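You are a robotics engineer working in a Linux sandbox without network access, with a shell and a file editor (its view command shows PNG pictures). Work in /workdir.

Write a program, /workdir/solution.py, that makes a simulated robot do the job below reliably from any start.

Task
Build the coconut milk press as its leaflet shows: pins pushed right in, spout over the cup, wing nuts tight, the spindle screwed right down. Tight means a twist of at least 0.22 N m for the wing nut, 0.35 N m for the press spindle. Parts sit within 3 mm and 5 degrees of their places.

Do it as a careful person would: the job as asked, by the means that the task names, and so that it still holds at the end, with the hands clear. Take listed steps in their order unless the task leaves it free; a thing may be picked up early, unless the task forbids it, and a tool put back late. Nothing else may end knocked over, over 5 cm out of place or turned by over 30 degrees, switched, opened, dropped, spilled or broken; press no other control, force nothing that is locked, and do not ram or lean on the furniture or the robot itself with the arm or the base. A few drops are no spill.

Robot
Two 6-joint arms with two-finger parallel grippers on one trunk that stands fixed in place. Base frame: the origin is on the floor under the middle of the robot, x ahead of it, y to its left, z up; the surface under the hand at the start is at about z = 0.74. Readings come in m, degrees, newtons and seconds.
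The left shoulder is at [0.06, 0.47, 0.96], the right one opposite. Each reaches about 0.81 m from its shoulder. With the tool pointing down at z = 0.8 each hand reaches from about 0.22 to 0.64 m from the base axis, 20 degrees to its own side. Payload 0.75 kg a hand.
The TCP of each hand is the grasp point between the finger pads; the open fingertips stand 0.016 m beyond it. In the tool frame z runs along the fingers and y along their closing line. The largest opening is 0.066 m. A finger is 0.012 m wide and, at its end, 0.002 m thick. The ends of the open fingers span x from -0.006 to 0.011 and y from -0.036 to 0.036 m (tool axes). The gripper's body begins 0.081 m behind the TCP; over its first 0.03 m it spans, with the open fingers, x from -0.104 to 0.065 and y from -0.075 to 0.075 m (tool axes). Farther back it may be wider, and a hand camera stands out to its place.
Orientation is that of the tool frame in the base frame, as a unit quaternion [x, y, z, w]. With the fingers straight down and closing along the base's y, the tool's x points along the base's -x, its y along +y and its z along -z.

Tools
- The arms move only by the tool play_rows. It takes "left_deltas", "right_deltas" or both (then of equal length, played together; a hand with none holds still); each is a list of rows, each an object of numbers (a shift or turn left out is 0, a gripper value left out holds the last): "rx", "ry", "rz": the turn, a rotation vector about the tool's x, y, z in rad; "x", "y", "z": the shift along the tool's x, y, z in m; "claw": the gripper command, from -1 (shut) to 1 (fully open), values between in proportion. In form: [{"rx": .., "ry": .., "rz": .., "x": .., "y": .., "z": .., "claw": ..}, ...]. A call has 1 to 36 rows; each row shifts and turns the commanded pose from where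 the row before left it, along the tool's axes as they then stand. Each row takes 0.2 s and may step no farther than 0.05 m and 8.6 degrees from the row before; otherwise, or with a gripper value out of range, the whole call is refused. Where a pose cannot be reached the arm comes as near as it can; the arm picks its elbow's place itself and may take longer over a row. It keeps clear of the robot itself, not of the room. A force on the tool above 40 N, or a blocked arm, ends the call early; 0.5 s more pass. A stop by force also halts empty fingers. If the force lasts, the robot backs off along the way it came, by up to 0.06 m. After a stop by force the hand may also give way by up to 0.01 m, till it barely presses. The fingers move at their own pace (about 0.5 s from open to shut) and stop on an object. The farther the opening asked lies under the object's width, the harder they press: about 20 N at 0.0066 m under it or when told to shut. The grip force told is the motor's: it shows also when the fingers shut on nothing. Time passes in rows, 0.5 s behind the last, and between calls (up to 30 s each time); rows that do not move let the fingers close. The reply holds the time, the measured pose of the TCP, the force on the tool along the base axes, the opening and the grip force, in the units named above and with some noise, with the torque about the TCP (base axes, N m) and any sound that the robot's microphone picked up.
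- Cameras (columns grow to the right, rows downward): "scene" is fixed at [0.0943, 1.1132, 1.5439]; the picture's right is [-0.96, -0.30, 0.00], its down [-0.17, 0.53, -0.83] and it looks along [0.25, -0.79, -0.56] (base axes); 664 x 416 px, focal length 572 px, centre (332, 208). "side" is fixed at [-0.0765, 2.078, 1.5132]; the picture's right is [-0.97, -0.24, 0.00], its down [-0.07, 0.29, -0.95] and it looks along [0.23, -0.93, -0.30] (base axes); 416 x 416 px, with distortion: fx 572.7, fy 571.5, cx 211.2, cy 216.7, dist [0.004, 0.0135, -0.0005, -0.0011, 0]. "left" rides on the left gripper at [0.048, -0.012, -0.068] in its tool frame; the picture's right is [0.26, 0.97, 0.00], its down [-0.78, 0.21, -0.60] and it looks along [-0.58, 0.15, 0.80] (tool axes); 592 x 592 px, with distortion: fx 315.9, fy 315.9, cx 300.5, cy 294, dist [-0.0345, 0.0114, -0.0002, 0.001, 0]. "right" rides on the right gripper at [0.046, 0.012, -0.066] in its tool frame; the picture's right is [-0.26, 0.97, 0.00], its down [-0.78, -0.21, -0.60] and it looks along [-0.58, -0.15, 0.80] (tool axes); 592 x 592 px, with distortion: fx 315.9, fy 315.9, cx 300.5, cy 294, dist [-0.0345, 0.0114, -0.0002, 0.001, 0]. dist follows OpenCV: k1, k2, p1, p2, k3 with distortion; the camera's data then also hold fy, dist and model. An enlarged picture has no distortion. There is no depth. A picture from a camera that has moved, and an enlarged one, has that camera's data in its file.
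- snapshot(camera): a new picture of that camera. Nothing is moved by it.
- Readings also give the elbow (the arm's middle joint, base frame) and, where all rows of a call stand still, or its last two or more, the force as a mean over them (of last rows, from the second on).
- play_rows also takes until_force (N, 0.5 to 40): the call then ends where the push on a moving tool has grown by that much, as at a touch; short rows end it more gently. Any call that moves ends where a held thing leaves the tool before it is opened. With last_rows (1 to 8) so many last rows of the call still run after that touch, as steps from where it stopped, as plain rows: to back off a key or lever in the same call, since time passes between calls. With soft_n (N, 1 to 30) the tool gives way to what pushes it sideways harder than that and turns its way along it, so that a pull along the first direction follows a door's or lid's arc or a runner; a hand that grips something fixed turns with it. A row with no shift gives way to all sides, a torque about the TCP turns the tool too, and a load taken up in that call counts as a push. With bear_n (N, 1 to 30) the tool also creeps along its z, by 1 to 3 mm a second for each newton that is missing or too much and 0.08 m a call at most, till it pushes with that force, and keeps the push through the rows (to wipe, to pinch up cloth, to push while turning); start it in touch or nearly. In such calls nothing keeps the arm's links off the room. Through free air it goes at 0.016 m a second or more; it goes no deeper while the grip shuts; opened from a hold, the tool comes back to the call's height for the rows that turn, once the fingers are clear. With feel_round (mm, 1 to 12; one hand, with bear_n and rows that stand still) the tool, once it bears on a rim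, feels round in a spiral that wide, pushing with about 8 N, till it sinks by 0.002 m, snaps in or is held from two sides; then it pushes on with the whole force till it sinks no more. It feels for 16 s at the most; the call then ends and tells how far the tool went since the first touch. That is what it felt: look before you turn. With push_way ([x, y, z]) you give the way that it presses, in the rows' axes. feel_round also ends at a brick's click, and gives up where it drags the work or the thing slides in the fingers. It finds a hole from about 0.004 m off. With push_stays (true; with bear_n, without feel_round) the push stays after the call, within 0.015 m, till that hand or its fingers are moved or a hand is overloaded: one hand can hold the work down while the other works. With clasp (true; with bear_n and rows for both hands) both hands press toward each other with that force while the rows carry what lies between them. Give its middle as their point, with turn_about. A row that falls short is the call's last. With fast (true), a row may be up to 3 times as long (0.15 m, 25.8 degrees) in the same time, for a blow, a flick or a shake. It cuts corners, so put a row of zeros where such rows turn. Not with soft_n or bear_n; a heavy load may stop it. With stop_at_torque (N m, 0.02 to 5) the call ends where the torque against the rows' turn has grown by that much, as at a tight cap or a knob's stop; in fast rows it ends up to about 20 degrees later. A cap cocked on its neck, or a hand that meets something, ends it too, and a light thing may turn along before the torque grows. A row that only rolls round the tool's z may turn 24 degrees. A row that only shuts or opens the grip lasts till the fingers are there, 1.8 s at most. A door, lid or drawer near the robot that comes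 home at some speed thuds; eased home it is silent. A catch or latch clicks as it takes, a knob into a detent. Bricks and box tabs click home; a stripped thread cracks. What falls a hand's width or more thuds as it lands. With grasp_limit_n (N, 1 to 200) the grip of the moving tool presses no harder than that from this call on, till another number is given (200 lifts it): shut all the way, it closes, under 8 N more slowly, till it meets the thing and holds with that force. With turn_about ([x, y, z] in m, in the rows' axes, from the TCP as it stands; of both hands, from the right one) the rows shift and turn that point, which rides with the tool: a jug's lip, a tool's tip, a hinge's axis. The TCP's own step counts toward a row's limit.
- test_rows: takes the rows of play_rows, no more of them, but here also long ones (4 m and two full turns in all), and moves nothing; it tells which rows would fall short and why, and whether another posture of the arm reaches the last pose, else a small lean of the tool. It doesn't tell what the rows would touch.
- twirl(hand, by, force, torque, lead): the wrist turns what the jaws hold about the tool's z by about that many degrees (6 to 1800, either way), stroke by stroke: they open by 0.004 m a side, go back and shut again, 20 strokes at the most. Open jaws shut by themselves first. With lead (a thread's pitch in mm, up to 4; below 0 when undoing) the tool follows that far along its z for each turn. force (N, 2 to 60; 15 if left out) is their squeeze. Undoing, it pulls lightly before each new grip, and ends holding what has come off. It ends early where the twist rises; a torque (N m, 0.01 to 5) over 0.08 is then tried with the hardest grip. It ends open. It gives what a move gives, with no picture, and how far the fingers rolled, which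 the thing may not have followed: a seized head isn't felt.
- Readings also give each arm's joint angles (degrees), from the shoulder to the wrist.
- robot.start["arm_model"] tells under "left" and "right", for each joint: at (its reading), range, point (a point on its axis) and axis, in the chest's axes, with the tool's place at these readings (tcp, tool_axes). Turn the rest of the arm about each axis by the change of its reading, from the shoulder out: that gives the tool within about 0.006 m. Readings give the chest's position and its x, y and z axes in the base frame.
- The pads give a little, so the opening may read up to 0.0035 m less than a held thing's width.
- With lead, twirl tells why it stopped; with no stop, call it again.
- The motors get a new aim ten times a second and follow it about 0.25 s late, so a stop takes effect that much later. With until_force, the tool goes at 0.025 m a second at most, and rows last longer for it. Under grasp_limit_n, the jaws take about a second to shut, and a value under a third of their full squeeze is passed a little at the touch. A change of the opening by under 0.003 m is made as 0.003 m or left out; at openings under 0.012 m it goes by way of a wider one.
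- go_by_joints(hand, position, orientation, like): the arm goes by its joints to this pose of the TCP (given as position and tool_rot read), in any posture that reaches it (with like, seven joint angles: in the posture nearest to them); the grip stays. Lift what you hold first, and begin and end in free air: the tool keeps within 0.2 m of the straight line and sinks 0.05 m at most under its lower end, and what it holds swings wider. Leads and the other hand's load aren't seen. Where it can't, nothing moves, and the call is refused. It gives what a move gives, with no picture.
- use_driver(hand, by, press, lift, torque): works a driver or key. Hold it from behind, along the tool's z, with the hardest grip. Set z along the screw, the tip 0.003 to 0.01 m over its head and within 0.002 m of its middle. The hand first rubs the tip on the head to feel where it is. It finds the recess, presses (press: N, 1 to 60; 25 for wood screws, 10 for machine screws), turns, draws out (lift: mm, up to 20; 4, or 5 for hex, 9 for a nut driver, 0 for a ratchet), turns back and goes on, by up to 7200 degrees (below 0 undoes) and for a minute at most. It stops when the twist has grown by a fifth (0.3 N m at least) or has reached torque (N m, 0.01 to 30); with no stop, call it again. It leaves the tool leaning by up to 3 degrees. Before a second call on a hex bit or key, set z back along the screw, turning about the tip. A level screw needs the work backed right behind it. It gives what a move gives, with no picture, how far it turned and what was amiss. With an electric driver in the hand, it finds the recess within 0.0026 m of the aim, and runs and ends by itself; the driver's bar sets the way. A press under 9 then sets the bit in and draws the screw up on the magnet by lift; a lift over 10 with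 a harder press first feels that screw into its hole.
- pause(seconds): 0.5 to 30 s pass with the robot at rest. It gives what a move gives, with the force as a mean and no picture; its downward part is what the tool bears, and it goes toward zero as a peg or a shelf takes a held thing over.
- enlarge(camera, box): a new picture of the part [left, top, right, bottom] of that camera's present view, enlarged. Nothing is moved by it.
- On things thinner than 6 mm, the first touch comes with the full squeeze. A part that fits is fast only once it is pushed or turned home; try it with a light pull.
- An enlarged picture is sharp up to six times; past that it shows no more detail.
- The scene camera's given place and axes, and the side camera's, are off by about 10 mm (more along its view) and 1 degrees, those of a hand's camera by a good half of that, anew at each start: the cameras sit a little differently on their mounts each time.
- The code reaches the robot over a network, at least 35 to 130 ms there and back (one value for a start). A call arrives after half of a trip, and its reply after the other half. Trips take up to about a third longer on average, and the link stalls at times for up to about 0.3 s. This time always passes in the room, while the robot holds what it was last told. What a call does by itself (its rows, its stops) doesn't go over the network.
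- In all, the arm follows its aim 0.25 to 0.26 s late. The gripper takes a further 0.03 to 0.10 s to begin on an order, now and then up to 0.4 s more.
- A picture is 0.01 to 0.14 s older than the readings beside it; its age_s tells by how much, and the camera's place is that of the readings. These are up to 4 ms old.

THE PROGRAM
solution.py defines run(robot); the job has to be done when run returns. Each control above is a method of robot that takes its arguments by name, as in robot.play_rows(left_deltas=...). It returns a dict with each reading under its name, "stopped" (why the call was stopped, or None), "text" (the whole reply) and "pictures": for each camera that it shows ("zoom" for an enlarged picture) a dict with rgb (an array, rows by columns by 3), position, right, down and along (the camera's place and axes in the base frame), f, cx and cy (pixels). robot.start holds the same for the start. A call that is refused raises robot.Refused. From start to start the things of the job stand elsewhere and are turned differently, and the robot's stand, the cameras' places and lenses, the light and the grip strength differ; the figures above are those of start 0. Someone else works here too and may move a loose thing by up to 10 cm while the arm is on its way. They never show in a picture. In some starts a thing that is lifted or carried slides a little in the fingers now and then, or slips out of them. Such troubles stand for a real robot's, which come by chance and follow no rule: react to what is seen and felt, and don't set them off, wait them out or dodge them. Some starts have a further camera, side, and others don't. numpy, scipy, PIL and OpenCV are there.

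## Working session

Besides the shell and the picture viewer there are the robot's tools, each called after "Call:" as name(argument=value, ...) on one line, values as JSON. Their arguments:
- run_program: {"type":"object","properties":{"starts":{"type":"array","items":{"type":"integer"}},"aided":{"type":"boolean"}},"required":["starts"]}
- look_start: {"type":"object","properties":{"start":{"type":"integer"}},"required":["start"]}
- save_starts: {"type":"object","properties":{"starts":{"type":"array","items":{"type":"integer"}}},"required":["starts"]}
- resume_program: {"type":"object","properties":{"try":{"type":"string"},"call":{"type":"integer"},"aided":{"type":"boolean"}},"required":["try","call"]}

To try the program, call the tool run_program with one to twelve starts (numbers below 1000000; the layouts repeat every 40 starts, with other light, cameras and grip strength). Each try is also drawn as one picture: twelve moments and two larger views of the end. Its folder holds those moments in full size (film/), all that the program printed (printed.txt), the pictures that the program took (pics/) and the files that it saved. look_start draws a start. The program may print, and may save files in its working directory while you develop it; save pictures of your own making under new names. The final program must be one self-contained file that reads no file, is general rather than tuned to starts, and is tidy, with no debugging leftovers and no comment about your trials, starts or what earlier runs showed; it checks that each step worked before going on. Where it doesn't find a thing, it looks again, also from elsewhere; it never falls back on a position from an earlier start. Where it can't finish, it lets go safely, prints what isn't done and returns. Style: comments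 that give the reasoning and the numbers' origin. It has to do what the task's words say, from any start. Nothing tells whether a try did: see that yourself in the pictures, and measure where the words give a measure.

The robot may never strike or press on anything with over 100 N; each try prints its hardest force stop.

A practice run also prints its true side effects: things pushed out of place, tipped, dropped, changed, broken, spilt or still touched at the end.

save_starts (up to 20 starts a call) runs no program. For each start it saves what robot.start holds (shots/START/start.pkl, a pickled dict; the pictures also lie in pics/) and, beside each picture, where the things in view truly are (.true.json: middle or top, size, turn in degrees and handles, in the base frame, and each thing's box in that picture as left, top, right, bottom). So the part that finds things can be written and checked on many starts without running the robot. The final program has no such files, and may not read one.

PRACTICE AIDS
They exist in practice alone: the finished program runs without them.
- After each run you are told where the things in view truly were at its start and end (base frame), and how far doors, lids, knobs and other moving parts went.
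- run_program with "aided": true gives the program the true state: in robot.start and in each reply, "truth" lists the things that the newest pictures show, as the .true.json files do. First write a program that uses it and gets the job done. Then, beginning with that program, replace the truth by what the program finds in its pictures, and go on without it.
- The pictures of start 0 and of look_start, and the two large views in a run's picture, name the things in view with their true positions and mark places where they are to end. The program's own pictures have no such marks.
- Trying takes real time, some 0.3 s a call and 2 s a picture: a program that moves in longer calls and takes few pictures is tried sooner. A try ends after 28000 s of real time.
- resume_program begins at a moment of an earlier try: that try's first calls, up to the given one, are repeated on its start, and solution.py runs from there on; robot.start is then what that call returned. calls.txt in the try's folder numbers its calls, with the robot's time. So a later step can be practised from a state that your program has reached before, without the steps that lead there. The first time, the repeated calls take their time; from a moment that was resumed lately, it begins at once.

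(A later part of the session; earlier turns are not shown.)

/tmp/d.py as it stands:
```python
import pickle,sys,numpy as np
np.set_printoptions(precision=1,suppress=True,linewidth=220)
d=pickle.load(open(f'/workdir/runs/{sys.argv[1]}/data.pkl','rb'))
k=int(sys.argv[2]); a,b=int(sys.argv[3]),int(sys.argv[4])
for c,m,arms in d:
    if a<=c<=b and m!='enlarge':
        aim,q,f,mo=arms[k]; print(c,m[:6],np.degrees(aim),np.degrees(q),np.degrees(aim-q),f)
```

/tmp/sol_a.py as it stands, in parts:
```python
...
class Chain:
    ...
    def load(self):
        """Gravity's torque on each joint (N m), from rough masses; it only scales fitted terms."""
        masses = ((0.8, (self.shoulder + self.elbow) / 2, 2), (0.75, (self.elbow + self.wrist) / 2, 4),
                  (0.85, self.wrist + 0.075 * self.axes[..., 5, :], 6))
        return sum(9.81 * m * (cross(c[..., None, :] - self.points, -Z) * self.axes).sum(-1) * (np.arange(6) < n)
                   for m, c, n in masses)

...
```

```bash
cd /workdir/dev; export OMP_NUM_THREADS=1; cat > /tmp/reg2.py <<'E'
import pickle,numpy as np,itertools
np.set_printoptions(precision=1,suppress=True,linewidth=200)
rows=pickle.load(open('/tmp/rows.pkl','rb'))
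E=np.degrees(np.array([r[3] for r in rows])); tau=np.array([r[4] for r in rows]); L=np.array([r[5] for r in rows])
K=np.array([75,265,227,32,45,10])
D=np.array([0,.165,.15,.5,.5,0])
res=E+np.degrees(tau/K)+D*L
print(np.median(res,0),1.48*np.median(np.abs(res-np.median(res,0)),0))
for key,g in itertools.groupby(range(len(rows)),lambda i:rows[i][:2]):
    g=list(g); bad=(np.abs(res[g])/[1.5,1.8,1.8,2,2,3]).max(1)>1
    i=0
    for b,h in itertools.groupby(bad):
        n=len(list(h))
        if b and n>=3: print(key,'calls',rows[g[i]][2],rows[g[i+n-1]][2],'n',n,'res',np.median(res[g[i:i+n]],0),'q0',np.degrees(rows[g[i]][6]))
        i+=n
E
python /tmp/reg2.py
```

```text
[-0.  -0.   0.1  0.  -0.  -0.1] [0.4 0.6 0.4 0.4 0.9 0.4]
('035_start15', 0) calls 129 135 n 6 res [-0.6  1.3 -0.8  0.5  3.  -0.6] q0 [ -44.2   43.9   65.4  -14.1   56.6 -131.4]
('035_start15', 0) calls 139 143 n 5 res [ 0.3  0.2 -0.3  1.5 -1.9 -0.8] q0 [ -48.5   36.2   88.8  -21.6   41.1 -136.7]
('035_start15', 0) calls 257 263 n 6 res [-1.3  1.1 -0.8  0.9  2.4 -0.4] q0 [-29.2  41.1  64.5 -46.1  79.8  40.7]
('035_start15', 0) calls 351 353 n 3 res [ 0.   1.3 -0.7  0.2  2.8  0.2] q0 [-66.5  65.8  44.6  -1.5  31.6  -6.4]
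('035_start15', 0) calls 380 384 n 5 res [ 1.   0.5 -0.1 -2.6  0.4  1.2] q0 [ -65.3   33.4  110.1   62.9   42.4 -125.5]
('035_start15', 0) calls 461 464 n 4 res [ 0.3  0.   0.3 -1.1  2.2  0.8] q0 [ -61.9   33.7  108.    60.    39.4 -119.2]
('035_start15', 0) calls 537 539 n 3 res [ 0.2  1.1 -0.4  0.2  2.7 -0.5] q0 [-67.6  30.7  77.3  13.   60.3 -50.1]
('035_start15', 0) calls 560 562 n 3 res [-0.6  1.  -0.8  0.   3.  -0.1] q0 [-13.9  45.2  67.1   3.9  51.2 -23.3]
('035_start15', 0) calls 586 589 n 3 res [-0.3  0.7 -0.6  0.3  3.  -0.3] q0 [-31.2  42.4  65.    2.5  60.8   6.9]
('035_start15', 0) calls 591 594 n 4 res [-0.2  1.  -1.1  0.4  2.7  0. ] q0 [-30.7  47.8  63.6   2.4  56.5   7.3]
('035_start15', 0) calls 645 651 n 6 res [-1.2  1.2 -1.8  0.6  2.3 -1.4] q0 [-10.2  26.5  69.8 -55.8  92.8 146.6]
('035_start15', 0) calls 776 779 n 3 res [ 0.8  0.9  0.2 -0.1  2.3 -0.3] q0 [ -80.    37.6   46.1   38.9   91.2 -139.7]
('035_start15', 1) calls 32 36 n 3 res [-1.2  1.2 -0.4  0.3  2.2 -0.2] q0 [ 70.3  17.8  65.3 -38.2 107.  -42.4]
('035_start15', 1) calls 229 232 n 3 res [-0.8 -1.2  0.8  0.6 -2.3 -0.2] q0 [ 51.2  41.1  72.   52.4  35.5 -74.9]
('035_start15', 1) calls 427 431 n 5 res [-0.5 -1.3  0.9  0.4 -2.3 -0.6] q0 [36.5 54.  63.3 36.3 61.4 22.7]
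('035_start15', 1) calls 638 648 n 7 res [ 0.  -1.5  1.3  0.  -3.1  0.1] q0 [ 53.1  42.5  49.7  10.6  70.1 141.6]
('035_start15', 1) calls 773 782 n 8 res [-0.7 -1.   2.2  0.2 -1.6 -0.9] q0 [31.3 56.7 59.7 81.6 98.7 64.4]
('035_start15', 1) calls 792 795 n 3 res [ 0.1 -0.2  2.2 -0.2  1.6  0.2] q0 [  52.7   23.9   70.5    0.9   81.7 -110.3]
('035_start15', 1) calls 801 808 n 6 res [ 0.3 -1.4  1.7 -0.2 -2.5  0.5] q0 [ 52.7  38.2  52.5  -1.3  84.4 103.4]
('035_start15', 1) calls 815 821 n 6 res [ 0.2 -1.3  2.   0.1 -1.4  0.5] q0 [  53.1   37.2   58.5   -1.6   79.3 -108.4]
('035_start15', 1) calls 837 840 n 3 res [-0.1 -0.4  1.9 -0.2  0.4  0.6] q0 [ 53.3  36.8  55.9  -1.4  82.4 102.9]
('035_start15', 1) calls 859 861 n 3 res [ 0.2 -1.   2.1 -0.1 -0.3  0.8] q0 [  53.1   36.9   59.1   -1.4   78.3 -123.9]
('035_start15', 1) calls 871 877 n 4 res [ 0.4 -1.1  2.  -0.4 -0.9  0.6] q0 [ 39.4  50.4  56.7  -8.1  41.3 127.5]
('035_start15', 1) calls 903 915 n 7 res [-0.7 -0.8  2.1  0.4 -1.4 -0.6] q0 [-10.3  27.   68.9  46.9  90.7  43.8]
('035_start16', 0) calls 336 339 n 3 res [ 0.3  1.1 -0.1 -0.3  2.1 -0. ] q0 [-60.9  48.1  62.    8.7  72.4  67.2]
('035_start16', 1) calls 416 423 n 8 res [ 0.8  0.6 -1.2 -1.   3.6  0.8] q0 [  49.9   47.7   76.7   30.2   31.2 -158.7]
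('035_start16', 1) calls 454 458 n 4 res [ 1.5  0.5 -1.5 -0.3  2.2  0.4] q0 [  22.1   51.7   60.5   64.9   72.7 -107.5]
('035_start17', 0) calls 220 226 n 4 res [-0.1  0.2 -0.3  0.1 -0.3 -0.3] q0 [-20.1  46.   55.7 -46.8 101.2 -65.5]
('035_start17', 0) calls 508 510 n 3 res [ 0.7 -0.9 -0.1 -0.1 -2.2 -0.3] q0 [-46.   49.4  56.5  -7.   67.   42. ]
('035_start17', 0) calls 916 922 n 5 res [ 0.6 -0.3  0.  -0.  -2.2 -0.4] q0 [-53.   35.9  49.4   0.4  89.2 104.7]
('035_start17', 1) calls 237 239 n 3 res [-1.7 -0.8 -0.6  1.8 -0.9 -2. ] q0 [  2.2 -26.3 110.6  -2.7  79.9   4.4]
('035_start17', 1) calls 257 260 n 3 res [ 1.   0.7 -1.4  0.1  3.1  0.2] q0 [ 11.9  48.3  65.5  48.9  67.8 -97.5]
('035_start17', 1) calls 264 266 n 3 res [ 1.1  0.  -0.8 -0.   2.7  0.1] q0 [  14.5   52.7   62.3   53.5   65.6 -100.1]
('035_start17', 1) calls 278 281 n 4 res [-0.1 -1.9  0.3 -0.1 -0.6 -0. ] q0 [ 53.   50.7  58.3  48.5  41.8 -68.9]
('035_start17', 1) calls 350 361 n 10 res [-1.6 -0.6 -0.7  1.9 -0.3 -1.7] q0 [ 54.7  20.2 102.2 -16.   54.2  80.3]
('035_start17', 1) calls 404 411 n 7 res [-2.1 -0.9 -0.3  2.1 -0.9 -2.2] q0 [  2.5 -27.4 110.4  -3.   80.3   4.5]
('035_start17', 1) calls 496 498 n 3 res [-1.3 -0.7 -0.6  2.1 -0.5 -1.3] q0 [  1.7 -27.5 111.1  -3.7  79.9   4.3]
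('035_start17', 1) calls 746 749 n 3 res [ 0.3 -0.1 -0.8  0.4  2.3 -0.4] q0 [  3.8  29.  106.6  23.   63.3  94.4]
('035_start17', 1) calls 791 797 n 6 res [-0.4 -1.1 -0.8 -0.2 -1.4  0.2] q0 [ 42.3  30.8 128.4 156.4  74.9  13. ]
('035_start18', 0) calls 98 102 n 3 res [-1.1  0.9 -0.3  0.1  2.7 -0.2] q0 [-23.   50.3  39.7 -39.5  89.5 -16.8]
('035_start18', 0) calls 291 308 n 14 res [ 2.  -0.4 -0.2 -2.1 -0.8  1.4] q0 [ -2.7 -28.  109.8   3.1  81.1  -0. ]
('035_start18', 0) calls 334 349 n 14 res [ 1.6 -0.3 -0.5 -1.9 -0.8  1.1] q0 [ -2.3 -28.1 110.    2.6  81.1   0.2]
('035_start18', 0) calls 381 391 n 11 res [-0.6 -0.4 -0.3  0.3  3.   0.1] q0 [ -36.8   43.1   94.3  -74.1   34.6 -147.1]
('035_start18', 0) calls 470 472 n 3 res [ 0.1 -1.8 -0.3 -0.  -0.1 -0.3] q0 [ -45.2   37.3   91.4  -21.9   40.7 -116.3]
('035_start18', 0) calls 474 478 n 3 res [ 0.5 -2.3  0.3 -1.1 -1.   0.6] q0 [ -43.5   30.2   91.7  -59.8   29.2 -132.2]
('035_start18', 0) calls 486 497 n 11 res [-0.2 -2.2 -0.1 -0.2 -1.2 -0.1] q0 [ -48.4   35.9   99.9   28.2   64.8 -139.2]
('035_start18', 0) calls 501 505 n 5 res [-0.7 -2.6 -0.  -0.1 -2.5 -0. ] q0 [-55.8  50.3  59.7  31.7  56.5 -73.5]
('035_start18', 0) calls 511 519 n 7 res [-0.3 -2.   0.   0.3 -1.3 -0.4] q0 [-55.7  50.7  60.9  31.9  55.1 -73.5]
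('035_start18', 0) calls 529 534 n 5 res [-0.1 -2.4  0.   0.  -1.5 -0.2] q0 [-14.9  43.2  72.6  -0.2  34.5   3. ]
('035_start18', 0) calls 546 551 n 4 res [-0.7 -2.3 -0.5  0.8 -1.6 -0.3] q0 [-55.4  50.2  52.8   6.   46.8  -6.2]
('035_start18', 0) calls 559 562 n 4 res [ 0.1 -2.4  0.2 -0.8 -1.   0.1] q0 [-27.1  50.5  62.3  -1.6  35.6   6.5]
('035_start18', 0) calls 577 597 n 15 res [ 0.4 -2.1 -0.1 -0.5 -0.3  0.1] q0 [-50.2  41.6  61.5  -0.8  45.2   5.3]
('035_start18', 0) calls 601 630 n 26 res [ 0.7 -2.   0.5 -1.1  0.   0.2] q0 [-13.8  15.  106.1 -73.6  62.6  67. ]
('035_start18', 0) calls 658 662 n 3 res [ 0.4 -1.1  0.4 -2.   0.4 -0. ] q0 [-13.7  24.   74.  -59.5  84.2 -43.7]
('035_start18', 0) calls 713 726 n 13 res [-0.1 -1.9 -0.3  0.2  0.2 -0.3] q0 [-50.2   9.4  81.8   9.9  59.7 -77.9]
('035_start18', 0) calls 728 732 n 4 res [ 0.1 -1.5 -0.2 -0.6  0.9 -0.3] q0 [-45.1  42.7  44.5   1.3  74.9 -65.6]
('035_start18', 1) calls 132 134 n 3 res [ 0.2 -0.5 -0.3 -0.  -2.4  0.3] q0 [ 38.6  51.8  58.7   6.   50.2 -20. ]
('035_start18', 1) calls 594 599 n 4 res [-0.2 -0.9  0.8  0.3 -2.1 -0.5] q0 [ 39.3  37.8  60.6  20.9  62.1 -50.4]
('035_start18', 1) calls 612 614 n 3 res [-0.2 -1.2  0.4  0.8 -3.1 -0.1] q0 [ 39.3  37.7  62.   23.   59.4 -52.4]
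('035_start18', 1) calls 616 626 n 10 res [-0.6 -1.   0.5  0.5 -2.2 -0.3] q0 [ 39.7  38.6  61.7  22.1  60.3 -51.8]
('035_start18', 1) calls 635 658 n 23 res [-0.6 -1.5  0.1 -0.3 -3.5 -0. ] q0 [ 41.   41.1  53.8  14.7  69.2 -46.7]
('035_start18', 1) calls 665 669 n 5 res [ 0.2  0.1  2.2  0.2  2.1 -0.2] q0 [ 44.2  50.6  27.4   8.3  88.1 -40.4]
('035_start18', 1) calls 672 674 n 3 res [-0.6 -1.5  1.6  0.2 -4.  -0.2] q0 [ 43.5  51.7  29.5   7.2  89.  -40.4]
('035_start18', 1) calls 676 679 n 4 res [ 0.1 -0.6  1.5 -0.1 -0.6 -0.1] q0 [ 43.6  52.   31.    7.1  87.5 -40.8]
('035_start18', 1) calls 681 683 n 3 res [-0.2  0.7  0.1  0.1  2.2 -0.1] q0 [ 44.3  55.5  24.3   5.   92.4 -39.1]
('035_start18', 1) calls 685 691 n 7 res [ 0.  -1.   1.1 -0.2 -2.4  0.2] q0 [ 44.3  55.2  28.4   5.1  88.8 -39.5]
('035_start18', 1) calls 718 720 n 3 res [-1.1 -1.   0.3 -0.2 -2.  -0. ] q0 [ 42.7  49.5  44.   28.9  58.2 -50.3]
('035_start19', 0) calls 341 343 n 3 res [ 0.2 -1.2  0.5 -0.1 -2.9  0.3] q0 [-42.3  50.4  57.7 -16.8  59.4  58.9]
('035_start19', 1) calls 294 302 n 9 res [ 0.1  0.9  0.1 -2.8  1.4 -0.3] q0 [ 45.9  40.3 119.1 138.8  43.3 -82.3]
('035_start19', 1) calls 339 371 n 26 res [-0.1 -0.1  1.9 -0.2  0.1  0.9] q0 [ 88.5  34.1  79.2 -53.6  73.5 104.1]
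('035_start19', 1) calls 444 454 n 7 res [-0.  -1.1  2.3  0.7 -2.4 -0.9] q0 [ 49.6  39.   59.1  18.8  58.7 -47.9]
('035_start19', 1) calls 458 464 n 7 res [ 0.5  0.3  2.   0.3  0.9 -1.2] q0 [ 49.5  36.4  65.3  23.5  53.7 -52.6]
('035_start19', 1) calls 484 495 n 7 res [-0.3 -0.5  1.8  1.6 -1.9 -1.6] q0 [  30.6   23.7  133.9 -125.3   33.7  154.9]
('035_start19', 1) calls 506 510 n 5 res [-0.  -0.2  2.1 -0.3  0.1  1.1] q0 [ 51.3  44.3  57.5  41.8  42.4 -61.8]
('035_start19', 1) calls 575 578 n 3 res [ 1.   0.5  1.7 -0.1  2.1 -0.9] q0 [ 37.9  37.3  52.6  46.4  73.6 137.6]
('035_start19', 1) calls 607 661 n 41 res [ 0.2 -0.8  2.8  0.1 -1.8 -0.3] q0 [ 51.4  28.3  62.8  -2.4  84.  -98.1]
('035_start19', 1) calls 673 676 n 3 res [ 0.7  1.  -0.  -0.1  2.8 -0. ] q0 [ 1.  59.8 43.2 17.  76.4 86.8]
('035_start20', 0) calls 90 94 n 5 res [-0.  -0.4  1.5  0.   1.2 -1.5] q0 [-38.3  50.4  61.8   0.4  44.    0.5]
('035_start20', 0) calls 144 147 n 3 res [ 0.1 -0.8 -0.3 -0.1 -2.8  0.1] q0 [-11.8  43.1  42.  -35.2 101.3 101.4]
('035_start20', 0) calls 167 170 n 3 res [ 0.   1.  -0.2 -0.   2.7  0. ] q0 [ -57.4   10.2  103.8   10.    62.3 -116.6]
('035_start20', 0) calls 271 274 n 3 res [-1.   0.7  0.   0.4  2.2 -0.1] q0 [-22.7  51.7  68.2 -61.4  81.   22.1]
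('035_start20', 0) calls 339 344 n 6 res [ 0.5  0.7 -0.2 -2.1 -0.5 -0.1] q0 [ -67.5   31.8  114.7   72.1   35.3 -126.1]
('035_start21', 0) calls 202 211 n 9 res [-0.7  1.1 -0.9  0.8  2.5  0. ] q0 [-30.9  50.1  55.4 -54.1  81.8   3.1]
('035_start21', 0) calls 875 878 n 3 res [-1.6  0.8  0.2  0.1  2.1  0.2] q0 [ -17.7   51.3   47.1  -71.5  103.  -115.5]
('035_start21', 1) calls 91 93 n 3 res [ 0.1 -0.   0.2 -1.3 -2.9 -1.2] q0 [55.3 36.6 87.8  3.2 34.8 -2.6]
('035_start21', 1) calls 255 260 n 6 res [ 0.9 -0.8  0.5  0.6 -2.9  0. ] q0 [ 75.7  58.   58.5 -42.4  62.1 101. ]
('035_start21', 1) calls 263 268 n 6 res [-0.9  0.8  0.4  2.1  2.2  0.2] q0 [ 74.5  58.4  57.7 -43.   61.8 100. ]
('035_start21', 1) calls 334 338 n 5 res [ 0.4  0.2  0.2 -1.   2.6 -0.5] q0 [ 40.7  30.7 123.1 105.   31.  130.7]
('035_start21', 1) calls 420 424 n 4 res [-1.3 -0.6  0.6  0.2 -2.5 -0.4] q0 [ 14.5  44.9  64.2  62.9  93.1 150. ]
('035_start21', 1) calls 434 438 n 4 res [-1.4 -0.9  0.8  0.7 -2.4 -0.2] q0 [14.3 36.6 73.8 63.2 93.7 65.6]
('035_start21', 1) calls 462 468 n 4 res [ 0.3 -1.   1.3  0.  -2.6  0.2] q0 [ 51.8  35.6  59.5   7.8  75.6 -33.9]
('035_start21', 1) calls 562 565 n 3 res [ 0.3  0.7  0.5 -0.2  2.5  0.1] q0 [ 40.9  60.7  39.2   3.   78.8 130.1]
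('035_start22', 0) calls 96 101 n 4 res [-0.9  0.1  1.1  0.4  2.5  0.4] q0 [-22.   49.2  48.1 -48.1  88.6 -43.6]
('035_start22', 0) calls 118 123 n 4 res [ 0.9 -1.2  0.9 -0.2 -2.8  0. ] q0 [ -28.8   43.1   50.2  -39.9   83.  -163.3]
('035_start22', 0) calls 291 294 n 3 res [ 1.5 -0.6  0.5 -0.5 -1.9 -0.3] q0 [-13.6  35.4 105.4 -71.   71.4 -40.8]
('035_start22', 0) calls 388 390 n 3 res [ 0.  -1.   0.1  0.3 -2.6 -0. ] q0 [-63.   44.4  68.4  23.   62.8 -90.5]
('035_start22', 0) calls 429 432 n 3 res [-0.9 -0.9  0.3  0.6 -2.3 -0.2] q0 [-61.6  42.1  55.6   3.4  63.9  -9. ]
('035_start22', 1) calls 132 136 n 5 res [-0.3  0.5 -0.1 -2.1 -0.9  1. ] q0 [  48.8   40.6   78.3    4.    58.6 -122. ]
('035_start22', 1) calls 140 146 n 4 res [ 0.4 -0.2  1.  -0.3 -0.3  0.5] q0 [  80.1   40.7   45.9  -26.5   94.8 -152.6]
('035_start22', 1) calls 245 250 n 4 res [-0.9 -0.5 -0.   0.7 -2.2  0. ] q0 [ 49.7  36.5  74.1  24.7  42.5 -45.7]
('035_start22', 1) calls 288 293 n 4 res [-1.2  1.3 -0.3  0.6  2.5  0. ] q0 [ 75.   58.4  57.4 -39.9  64.   99.7]
('035_start22', 1) calls 305 309 n 5 res [-1.1  1.2 -0.3  2.2  2.4  0.3] q0 [ 72.3  59.5  55.2 -41.   63.7  97.2]
('035_start22', 1) calls 315 320 n 4 res [ 1.1 -0.6 -0.2 -0.6 -2.8  0.1] q0 [ 73.2  56.2  55.  -40.6  66.9  96.7]
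('035_start22', 1) calls 483 486 n 4 res [-0.3 -0.6 -1.1 -0.  -2.6  0.1] q0 [ 50.6  36.8  57.5   6.9  77.8 -34.2]
('035_start22', 1) calls 494 518 n 21 res [ 0.   1.3 -0.8 -0.3  2.7 -0. ] q0 [ 49.7  33.9  65.4   8.7  69.7 -35.7]
('035_start22', 1) calls 523 530 n 8 res [-0.1  1.7 -1.2  0.2  3.  -0.2] q0 [ 52.1  40.2  50.9   2.7  85.3 -30.7]
('035_start22', 1) calls 543 547 n 4 res [-0.1  0.8 -0.8  0.3  0.8  0.1] q0 [ 52.   42.8  36.5   2.6  99.  -30. ]
('035_start22', 1) calls 565 568 n 4 res [-0.1  0.5 -0.4  0.1  0.1 -0. ] q0 [ 52.1  39.6  48.6   3.1  85.7 -30.3]
('035_start22', 1) calls 576 583 n 8 res [ 0.1  1.4 -0.4 -0.1  2.3 -0.2] q0 [ 51.2  35.1  57.9   4.3  78.2 -30.9]
('037_start24', 0) calls 6 10 n 3 res [-0.5 -0.7  0.1  0.3 -2.3 -0.1] q0 [-59.   24.3  56.7  11.1  91.9 -57.8]
('037_start24', 0) calls 109 112 n 4 res [-0.1  1.   0.2  0.2  2.1 -0.2] q0 [ -55.5   53.3   60.1   -8.9   48.9 -157.5]
('037_start24', 0) calls 115 137 n 23 res [ 0.1 -0.3  0.1  0.7 -3.6  0.3] q0 [ -55.6   54.5   61.5   -9.6   45.5 -154.6]
('037_start24', 0) calls 316 318 n 3 res [-0.2  0.1  0.  -2.1  0.7 -0.2] q0 [-35.5  56.9  62.2 -39.1  64.3 -68.1]
('037_start24', 0) calls 325 329 n 4 res [-0.2  0.3  0.3 -2.1  0.7 -0.2] q0 [-35.8  56.8  61.8 -37.7  64.4 -68.1]
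('037_start24', 0) calls 331 335 n 5 res [-0.2  0.3  0.2 -2.2  0.6  0.2] q0 [-35.9  56.8  61.7 -37.6  64.4 -68.1]
('037_start24', 0) calls 337 341 n 5 res [ 1.  -1.   0.3 -0.  -2.2 -0. ] q0 [-35.9  54.7  61.7 -36.6  66.6 -69.9]
('037_start24', 0) calls 414 418 n 3 res [-0.3 -1.2  0.7  0.6 -2.8  0. ] q0 [ -64.    47.2   62.6   21.9   71.1 -104.7]
('037_start24', 0) calls 427 431 n 4 res [ 0.7  0.8  0.5 -0.2  2.3 -0.1] q0 [ -64.1   47.1   64.3   22.3   69.5 -106. ]
('037_start24', 0) calls 468 471 n 3 res [ 0.5  0.8 -0.  -0.   2.4 -0.1] q0 [-32.9  41.9  69.5   5.5  45.5   8.3]
('037_start24', 0) calls 497 499 n 3 res [-0.5 -0.8  0.3  0.8 -2.1  0.1] q0 [-64.8  41.7  60.4  27.4  59.6 -62.6]
('037_start24', 0) calls 541 545 n 4 res [ 1.1  0.2  0.6 -0.5  2.1 -0.1] q0 [ -90.6   37.2   58.    54.7   76.9 -142.6]
('037_start24', 0) calls 714 721 n 6 res [-1.3 -0.6  0.1  0.8 -2.1 -0.2] q0 [ -32.6   35.8   63.7  -61.4   73.9 -131.6]
('037_start24', 1) calls 154 156 n 3 res [-0.6 -1.6  0.4  0.6 -3.3 -0.2] q0 [ 54.2  47.1  62.9  -1.8  72.8 -64.1]
('037_start24', 1) calls 159 163 n 5 res [-0.1 -1.2  0.2 -0.5 -5.  -0.1] q0 [ 54.   46.4  67.4  -1.2  68.4 -62.2]
('037_start24', 1) calls 279 281 n 3 res [-0.5 -1.5  0.8  0.3 -2.7 -0.5] q0 [  41.9   40.7   63.7   11.1   91.1 -134.2]
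('037_start24', 1) calls 322 324 n 3 res [ 1.  -1.3  0.4  0.4 -2.5  0.6] q0 [ 74.8  54.7  66.1 -48.2  60.3 104.1]
('037_start24', 1) calls 332 334 n 3 res [-0.9  0.2  0.3  2.   1.8  0.4] q0 [ 72.9  55.6  65.4 -52.   58.7 103.6]
('037_start24', 1) calls 383 386 n 4 res [ 0.7  0.2  0.3 -0.8  3.1 -0.3] q0 [ 36.2  31.8 120.5  96.5  35.7 132.6]
('037_start24', 1) calls 610 614 n 4 res [-1.6 -0.8  0.6  1.3 -1.  -0.9] q0 [  1.5 -26.7 109.6  -1.7  82.5   5.3]
('037_start25', 0) calls 77 80 n 3 res [-0.1  0.9  0.4  0.6  2.2  0.1] q0 [-43.5  48.5  57.9  -1.3  53.3  16.7]
('037_start25', 0) calls 87 103 n 17 res [-0.2 -0.6 -0.1  1.3 -3.4 -0.9] q0 [-44.3  52.8  57.5   0.2  48.2  13. ]
('037_start25', 0) calls 406 410 n 3 res [ 0.6 -0.7  0.5 -0.7 -2.2  0.6] q0 [-43.3  45.8  59.3 -14.9  62.3  62.5]
('037_start25', 0) calls 512 516 n 3 res [ 1.2  0.9 -0.1 -0.3  2.1 -0.3] q0 [-84.5  36.1  71.   30.1  82.1 146.4]
('037_start25', 0) calls 725 730 n 3 res [-1.1  0.8 -0.4  0.3  2.1 -0.2] q0 [ -25.4   49.4   52.4  -68.3   94.5 -112.2]
('037_start25', 0) calls 746 752 n 4 res [ 1.8 -0.7  0.4 -0.8 -3.1  0.2] q0 [-23.2  34.9  64.6 -58.   87.8 -37. ]
('037_start25', 0) calls 788 792 n 3 res [ 0.7 -0.4 -0.3 -0.6 -2.2  0.1] q0 [ -41.2   22.7   64.7  -31.4   75.3 -139.9]
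('037_start25', 1) calls 122 124 n 3 res [-0.3 -0.3 -0.2  0.2 -3.4 -0.4] q0 [ 68.3  50.4  66.7  -0.   50.1 -13.9]
('037_start25', 1) calls 528 530 n 3 res [ 0.2  0.8  0.7 -0.3  2.7 -0.3] q0 [ 52.   35.1  66.3  14.4  55.9 138.7]
('037_start25', 1) calls 567 830 n 202 res [ 1.7 -5.6  9.4  0.4 -4.2  6.6] q0 [ 71.6  51.4  42.9 -47.1  60.8  63.2]
('037_start26', 0) calls 150 167 n 18 res [-0.  -0.1 -0.   0.7 -3.7  1.6] q0 [-47.   48.6  67.9  -5.9  32.3   9.2]
('037_start26', 0) calls 759 762 n 3 res [ 1.4 -0.6 -0.3 -1.  -2.4 -0.2] q0 [-27.9  31.6  63.7 -50.8  75.9  86.7]
('037_start26', 0) calls 899 902 n 3 res [-0.  -1.1  0.4 -0.  -3.1 -0.2] q0 [ -50.7   37.8   45.6   -2.6   83.  -120. ]
('037_start26', 0) calls 904 907 n 3 res [-0.1 -0.7  0.4 -0.1 -2.7 -0.2] q0 [-50.4  37.7  46.1  -2.1  82.8 104.5]
('037_start26', 0) calls 914 917 n 3 res [ 0.4 -0.5  0.5  0.3 -2.6 -0.1] q0 [-50.3  37.6  46.7  -2.4  82.4 104.5]
('037_start26', 0) calls 919 926 n 6 res [ 0.  -0.4  0.1 -0.  -2.1  0.1] q0 [-50.3  37.1  48.   -2.4  81.4 104.5]
('037_start26', 0) calls 937 941 n 4 res [ 0.  -0.4  0.3 -0.1 -2.2  0. ] q0 [ -50.2   37.4   54.2   -2.3   75.4 -119.9]
('037_start26', 1) calls 182 185 n 3 res [ 0.1  0.6 -0.2 -0.3  2.6 -0.4] q0 [ 41.6  48.3  60.7  13.   67.5 130.2]
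('037_start26', 1) calls 192 194 n 3 res [-0.5 -2.3 -0.5 -0.4 -3.9 -0.9] q0 [ 42.6  50.4  64.4  13.4  61.  133. ]
('037_start26', 1) calls 242 244 n 3 res [ 1.   0.6 -0.7  0.4  2.5  0.1] q0 [  5.6  57.9  51.3  57.1  74.  -95.7]
('037_start26', 1) calls 347 356 n 8 res [-1.6 -0.5 -0.   0.8 -0.5 -0.8] q0 [ -0.9 -28.2 111.4   3.7  81.7   6. ]
('037_start26', 1) calls 436 441 n 6 res [-0.2 -0.  -0.3 -2.7  1.4  1.5] q0 [ 44.3  34.4 114.  128.9  22.4 121.8]
('037_start26', 1) calls 464 476 n 10 res [-1.7 -0.6  0.1  1.1 -0.4 -1.4] q0 [ -0.7 -27.9 110.9   4.   82.6   6.5]
('037_start26', 1) calls 572 576 n 3 res [-1.1 -1.6  0.2  0.5 -2.2 -0.1] q0 [ 44.1  36.4  64.4  31.8  57.8 -46.2]
('037_start26', 1) calls 640 645 n 5 res [-1.6 -0.8 -0.   1.1 -0.9 -0.9] q0 [ 65.4  37.8  64.8 -38.5  46.8  68.2]
('037_start26', 1) calls 752 757 n 4 res [ 1.4  0.  -0.4 -0.3  2.5  0.1] q0 [  25.5   52.2   58.3   79.8   99.6 -107.7]
('037_start26', 1) calls 891 893 n 3 res [ 1.3 -1.   0.1  0.4 -2.   0.1] q0 [ 69.8  61.4  34.  -62.6  92.2 101.2]
('037_start27', 0) calls 150 164 n 15 res [ 0.1 -0.3 -0.1  2.7 -2.1  0. ] q0 [ -37.5   38.9   81.6   -2.5   58.2 -136.3]
('037_start27', 0) calls 171 190 n 16 res [-1.1 -1.5  2.9 -1.3 -2.2 -1.9] q0 [-11.   52.5  41.3 -47.4 112.9 -65.2]
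('037_start27', 0) calls 196 198 n 3 res [-1.2 -0.7  3.3 -1.4 -0.1 -2.4] q0 [ -41.2   42.3   75.1   -4.4   62.4 -142.1]
('037_start27', 0) calls 203 264 n 44 res [-0.8  0.3  0.5 -1.7  1.8 -1. ] q0 [-87.8  31.7  79.5  42.1  94.   21.8]
('037_start27', 1) calls 26 30 n 3 res [-0.8  1.1 -0.2  0.4  2.9 -0.2] q0 [  71.3   37.9   56.6  -28.    57.6 -162.7]
('037_start27', 1) calls 382 386 n 3 res [-0.2 -1.2  1.7  0.5 -3.8  0.1] q0 [  0.4  22.7  56.4  23.9  93.3 -72.2]
('037_start28', 0) calls 109 114 n 6 res [-0.  -0.4 -0.4  1.4 -2.5  1.1] q0 [-47.9  42.8  76.8  -0.2  36.7   3.8]
('037_start28', 0) calls 116 128 n 13 res [ 0.1 -0.2 -0.3  1.5 -2.7  0.8] q0 [-49.4  40.8  80.5  -1.9  36.1   4.8]
('037_start28', 0) calls 136 147 n 10 res [-0.5  1.4 -1.1 -0.   2.6 -0.4] q0 [-32.   43.5  44.2 -28.3  94.  156.7]
('037_start28', 0) calls 168 173 n 4 res [-0.1  0.3 -0.3  0.3 -0.  -0.1] q0 [-56.3  48.4  67.8 -15.6  73.4 -52. ]
('037_start28', 0) calls 318 321 n 3 res [-0.   1.2 -0.5  0.3  2.7 -0.2] q0 [-67.1  51.6  55.6   1.1  70.4  94.5]
('037_start28', 0) calls 358 363 n 6 res [-0.3  0.3 -0.4  0.5  2.3  0.2] q0 [ -40.1   31.1  122.2  -99.3   28.9 -129.2]
('037_start28', 0) calls 555 565 n 8 res [-1.7  0.5  0.1 -0.   2.3  0.3] q0 [ -23.6   35.1   71.   -63.1   90.3 -152.4]
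('037_start28', 0) calls 721 724 n 3 res [ 1.2  0.6  1.  -0.1  2.3 -0.5] q0 [ -83.9   36.2   49.7   43.3   85.2 -138.4]
('037_start28', 0) calls 835 838 n 3 res [ 0.1 -1.3  0.5 -0.2 -2.6  0.1] q0 [-54.8  35.9  49.2   2.   83.9 104. ]
('037_start28', 0) calls 856 862 n 5 res [-0.1 -1.3  0.4 -0.1 -3.   0.2] q0 [-54.7  36.   49.9   1.9  83.8 103.9]
('037_start28', 0) calls 868 874 n 5 res [-0.2 -0.6  0.2 -0.4 -2.2  0.1] q0 [-54.7  35.9  50.6   1.7  83.  104.1]
('037_start29', 0) calls 71 74 n 3 res [ 0.5 -0.7 -0.5 -0.3 -2.5  0.2] q0 [-34.9  48.7  64.  -19.8  60.1  72.6]
('037_start29', 0) calls 80 100 n 21 res [ 0.4 -0.4 -0.2  1.2 -3.5  0.9] q0 [-37.3  51.5  66.7 -20.9  51.8  70.5]
('037_start29', 0) calls 160 165 n 6 res [-0.   1.2 -0.   1.2  4.2 -0.3] q0 [-49.   44.2  76.5   0.4  59.3  37.4]
('037_start29', 0) calls 319 323 n 4 res [-1.2  0.8  0.2  0.5  2.2  0.2] q0 [ -30.3   46.2   61.2  -53.2   77.  -158.2]
('037_start29', 0) calls 699 704 n 4 res [ 0.3 -1.2  0.3 -0.1 -2.8  0.2] q0 [-48.8  32.3  67.4 -13.6  66.7  45.6]
('037_start29', 0) calls 965 971 n 6 res [-0.4 -0.5  1.   0.4 -2.2 -0.9] q0 [-48.8 -12.3 117.6 -12.4  33.1 -38.4]
('037_start29', 1) calls 125 141 n 17 res [-0.2 -0.1  0.2  0.4 -4.2 -0.9] q0 [ 47.6  48.5  69.1  32.   42.5 113. ]
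('037_start29', 1) calls 184 189 n 6 res [ 0.4  1.3  0.  -1.3  3.6  0.6] q0 [ 48.   44.8  75.3   1.7  59.1 134.4]
('037_start29', 1) calls 198 201 n 3 res [-0.2 -0.3  0.5  2.1 -0.8 -1.6] q0 [ 37.1   0.1 127.1  71.1  30.  117.5]
('037_start30', 0) calls 107 128 n 22 res [ 0.5 -0.6  0.2  0.1 -3.8  0.6] q0 [-40.   50.8  63.8 -30.4  47.   67.4]
('037_start30', 0) calls 147 149 n 3 res [ 0.1 -0.7  0.4  1.7 -3.1 -0.4] q0 [ -55.6   43.1   73.7    0.4   60.4 -145.5]
('037_start30', 0) calls 369 439 n 61 res [-4.6 -1.2 -2.   4.7  2.7 -2.3] q0 [ -49.8   28.1  136.2 -124.4   33.   109.7]
('037_start30', 1) calls 22 26 n 3 res [-0.5  1.4 -0.8 -0.2  2.2  0.1] q0 [ 68.6  36.1  57.6 -36.   76.7 -73.3]
('037_start30', 1) calls 41 45 n 3 res [-0.3  1.  -0.2  0.4  2.5 -0.2] q0 [ 39.6  29.1  63.6 -18.1  83.  143.7]
('037_start31', 0) calls 97 114 n 18 res [ 0.2 -0.3 -0.1  2.4 -2.4 -0.3] q0 [ -40.1   44.5   72.3   -4.9   58.7 -125.5]
('037_start31', 0) calls 135 141 n 7 res [ 0.7  0.4  0.1  2.   2.7 -0.9] q0 [-56.9  44.   73.2  10.6  57.  145.8]
('037_start31', 0) calls 161 164 n 4 res [ 0.2 -0.2 -0.3  1.5 -2.7  0.1] q0 [-46.5  37.9  86.6  -1.8  37.6  14.4]
('037_start31', 1) calls 380 386 n 7 res [-0.7  0.8  0.1  2.5  0.5 -0.7] q0 [ 69.1  41.1  94.2 -57.8  43.  111.6]
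('037_start31', 1) calls 525 531 n 4 res [ 0.9  1.1 -0.3 -1.   2.7  0.3] q0 [ 48.2  38.5  64.1  32.6  56.3 122.8]
('037_start31', 1) calls 697 702 n 4 res [-0.9 -0.7  1.   0.7 -2.7 -0. ] q0 [29.7 51.6 70.4 89.6 92.5 60.7]
('037_start31', 1) calls 764 768 n 3 res [0.3 0.4 0.4 0.2 2.7 0.3] q0 [51.8 38.7 54.5  2.5 81.4 69.8]
('037_start31', 1) calls 786 792 n 4 res [-1.2 -0.3  0.6  0.2 -2.3 -0.1] q0 [38.  53.6 44.1 71.8 84.3 85.7]
```

```bash
cd /workdir; export OMP_NUM_THREADS=1; python /tmp/d.py 037_start25 1 556 570 | cut -c1-170;  python /tmp/d.py 037_start25 0 560 568 | cut -c1-170; grep -n "checkpoint" runs/037_start25/log.txt | tail -5; n=$(grep -n "checkpoint plunger" runs/037_start25/log.txt | cut -d: -f1); sed -n "$n,+22p" runs/037_start25/log.txt | cut -c1-150
```

```text
556 play_r [ 57.6  33.9  70.4  19.5  22.6 -34.1] [ 57.9  35.3  70.9  18.2  22.8 -33. ] [-0.3 -1.4 -0.5  1.3 -0.2 -1.1] [-3.6 -3.7 -1.7]
558 play_r [ 57.6  33.9  70.4  19.5  22.6 -34.1] [ 57.9  35.3  70.7  18.2  22.9 -33. ] [-0.3 -1.4 -0.3  1.3 -0.3 -1.1] [-2.7 -4.4 -1.2]
560 play_r [ 57.8  35.1  71.4  17.9  21.3 -32.4] [ 57.9  36.   70.7  17.3  22.2 -32. ] [-0.1 -1.   0.6  0.6 -0.9 -0.4] [0.4 0.  1.5]
561 play_r [ 57.6  33.7  71.8  18.   21.  -32.5] [ 57.8  36.   71.7  17.5  21.2 -32.5] [-0.2 -2.3  0.1  0.5 -0.3 -0. ] [ 4.8  6.2 -3. ]
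562 play_r [ 57.6  33.4  71.2  18.4  21.1 -32.7] [ 57.7  36.   71.7  18.   21.7 -33. ] [-0.1 -2.5 -0.5  0.4 -0.6  0.3] [ 2.1  2.2 -5.7]
563 play_r [ 57.5  33.2  71.1  18.4  21.1 -32.6] [ 57.7  35.7  71.5  17.4  21.4 -32. ] [-0.1 -2.5 -0.4  1.  -0.3 -0.6] [ 2.   3.6 -3.5]
564 play_r [ 57.5  33.1  71.2  18.9  21.3 -32.7] [ 57.7  35.4  71.5  18.2  21.5 -32.5] [-0.2 -2.4 -0.3  0.7 -0.2 -0.2] [ 0.9  3.1 -2.4]
565 play_r [ 57.5  34.9  72.4  19.8  20.  -33.7] [ 57.7  35.8  72.1  18.9  20.5 -32.9] [-0.2 -0.8  0.3  0.9 -0.5 -0.8] [0.5 1.  2.3]
566 play_r [ 57.5  35.   72.5  19.6  20.6 -33.6] [ 57.7  35.8  72.3  18.3  20.6 -32.5] [-0.2 -0.8  0.2  1.3 -0.  -1.1] [ 0.8 -0.6  3.1]
567 play_r [ 72.6  56.   32.7 -46.8  68.1  64.3] [ 71.6  51.4  42.9 -47.1  60.8  63.2] [  1.    4.6 -10.3   0.3   7.3   1.1] [ -3.7 -11.3   1.6]
568 play_r [ 71.8  48.6  41.2 -46.1  61.6  62.1] [ 70.8  48.   48.7 -45.2  55.6  60.2] [ 1.   0.5 -7.5 -0.8  5.9  1.9] [ 1.8  4.  -5. ]
569 play_r [ 71.8  50.2  42.5 -46.7  60.5  63.5] [ 70.8  48.1  49.2 -46.3  54.8  61.1] [ 1.   2.2 -6.7 -0.4  5.7  2.4] [1.4 2.1 2.1]
570 play_r [ 70.8  46.2  49.1 -45.8  54.5  61.3] [ 69.8  45.3  54.5 -45.8  49.   58.9] [ 1.   0.9 -5.4 -0.   5.5  2.4] [3.4 9.5 1.8]
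560 play_r [-86.5  -8.4 128.8  78.3  60.4 -11.4] [-87.   -7.2 128.6  77.4  60.9 -11.2] [ 0.4 -1.1  0.2  0.9 -0.5 -0.2] [-0.3 -4.9  0.3]
561 play_r [-86.5  -8.4 128.8  78.3  60.4 -11.4] [-87.   -7.2 128.6  77.4  60.9 -11.2] [ 0.4 -1.1  0.2  0.9 -0.5 -0.2] [-0.2 -5.3 -0.8]
562 play_r [-86.5  -8.4 128.8  78.3  60.4 -11.4] [-87.   -7.3 128.6  77.4  61.  -11.2] [ 0.4 -1.1  0.2  0.9 -0.5 -0.2] [-0.2 -6.  -0.2]
563 play_r [-86.5  -8.4 128.8  78.3  60.4 -11.4] [-87.   -7.3 128.7  77.4  61.  -11.2] [ 0.4 -1.1  0.2  0.9 -0.5 -0.2] [-0.8 -4.1 -0.6]
564 play_r [-86.5  -8.4 128.8  78.3  60.4 -11.4] [-86.9  -7.3 128.7  77.4  60.9 -11.2] [ 0.4 -1.   0.1  0.9 -0.5 -0.2] [-0.2 -3.7 -0.9]
565 play_r [-86.5  -8.4 128.8  78.3  60.4 -11.4] [-86.9  -7.3 128.7  77.4  60.9 -11.2] [ 0.4 -1.   0.1  0.9 -0.5 -0.2] [-0.5 -3.6  0.2]
566 play_r [-86.5  -8.4 128.8  78.3  60.4 -11.4] [-86.9  -7.3 128.7  77.4  60.9 -11.2] [ 0.4 -1.   0.1  0.9 -0.5 -0.2] [-0.2 -2.7 -0.8]
567 play_r [-86.5  -8.4 128.8  78.3  60.4 -11.4] [-86.9  -7.3 128.8  77.4  60.9 -11.2] [ 0.3 -1.1  0.1  0.9 -0.5 -0.2] [ 0.3 -3.2 -0.9]
568 play_r [-86.5  -8.4 128.8  78.3  60.4 -11.4] [-86.9  -7.3 128.8  77.4  60.9 -11.2] [ 0.3 -1.1  0.   0.9 -0.5 -0.2] [ 0.1 -3.5 -1.3]
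296:== checkpoint basket call 441 t 1058
342:== checkpoint plunger call 491 t 1141
395:== checkpoint crosshead call 539 t 1269
456:== checkpoint leftnut call 637 t 1606
606:== checkpoint end call 830 t 2070
== checkpoint plunger call 491 t 1141
## crosshead
crosshead plan 0.97 True ('right', array([0., 0., 9.]), 34, 20, 20, array([0.39, 0.02, 0.89])) 0.0s
   v110 hover 0.94 [-0.29 -0.48  0.71 -0.58  0.94 -0.31]
   width 33.6 of 34.0 [-0.2   0.87  1.12  0.1  -0.01  0.04]
   v111 hold 0.93 share 0.80 [ 0.31  0.24  0.09  0.35 -0.07 -0.06]
   v112 hold 0.86 share 0.80 [-0.06 -0.04 -0.14 -0.06  0.04  0.03]
   hook [2.03 0.72] studs apart 160.0
      v113 right post 0.00 share 0.00 [0. 0. 0. 0. 0. 0.]
      v113 right post 0.00 share 0.00 [0. 0. 0. 0. 0. 0.]
      v113 right crosshead 0.82 share 0.80 [-0.1  -0.02 -0.26 -0.08  0.28  0.09]
     doubt 3.43 [-0.96 -0.29  0.  ]
      v114 left post 0.75 share 0.37 [ 0.77 -2.74 -2.   -0.17 -1.39  1.28]
      v114 left post 0.00 share 0.00 [0. 0. 0. 0. 0. 0.]
      v114 left crosshead 0.78 share 0.35 [-0.35 -1.55 -0.46  0.38 -0.13  0.01]
     doubt 1.70 [-0.5   0.84  0.2 ]
      v115 left post 0.87 share 0.40 [ 2.92  0.58 -3.73  0.61  0.14 -1.21]
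      v115 left post 0.00 share 0.00 [0. 0. 0. 0. 0. 0.]
      v115 left crosshead 0.77 share 0.43 [ 2.96 -2.01 -2.07 -0.21 -0.42 -0.3 ]
     doubt 0.40 [-0.78  0.57  0.27]
      v116 left post 0.87 share 0.40 [ 3.88 -1.99 -4.16  0.08  0.03 -0.73]
      v116 left post 0.00 share 0.00 [0. 0. 0. 0. 0. 0.]
      v116 left crosshead 0.80 share 0.40 [ 1.87  0.57 -1.05 -0.02 -0.15 -0.15]
```

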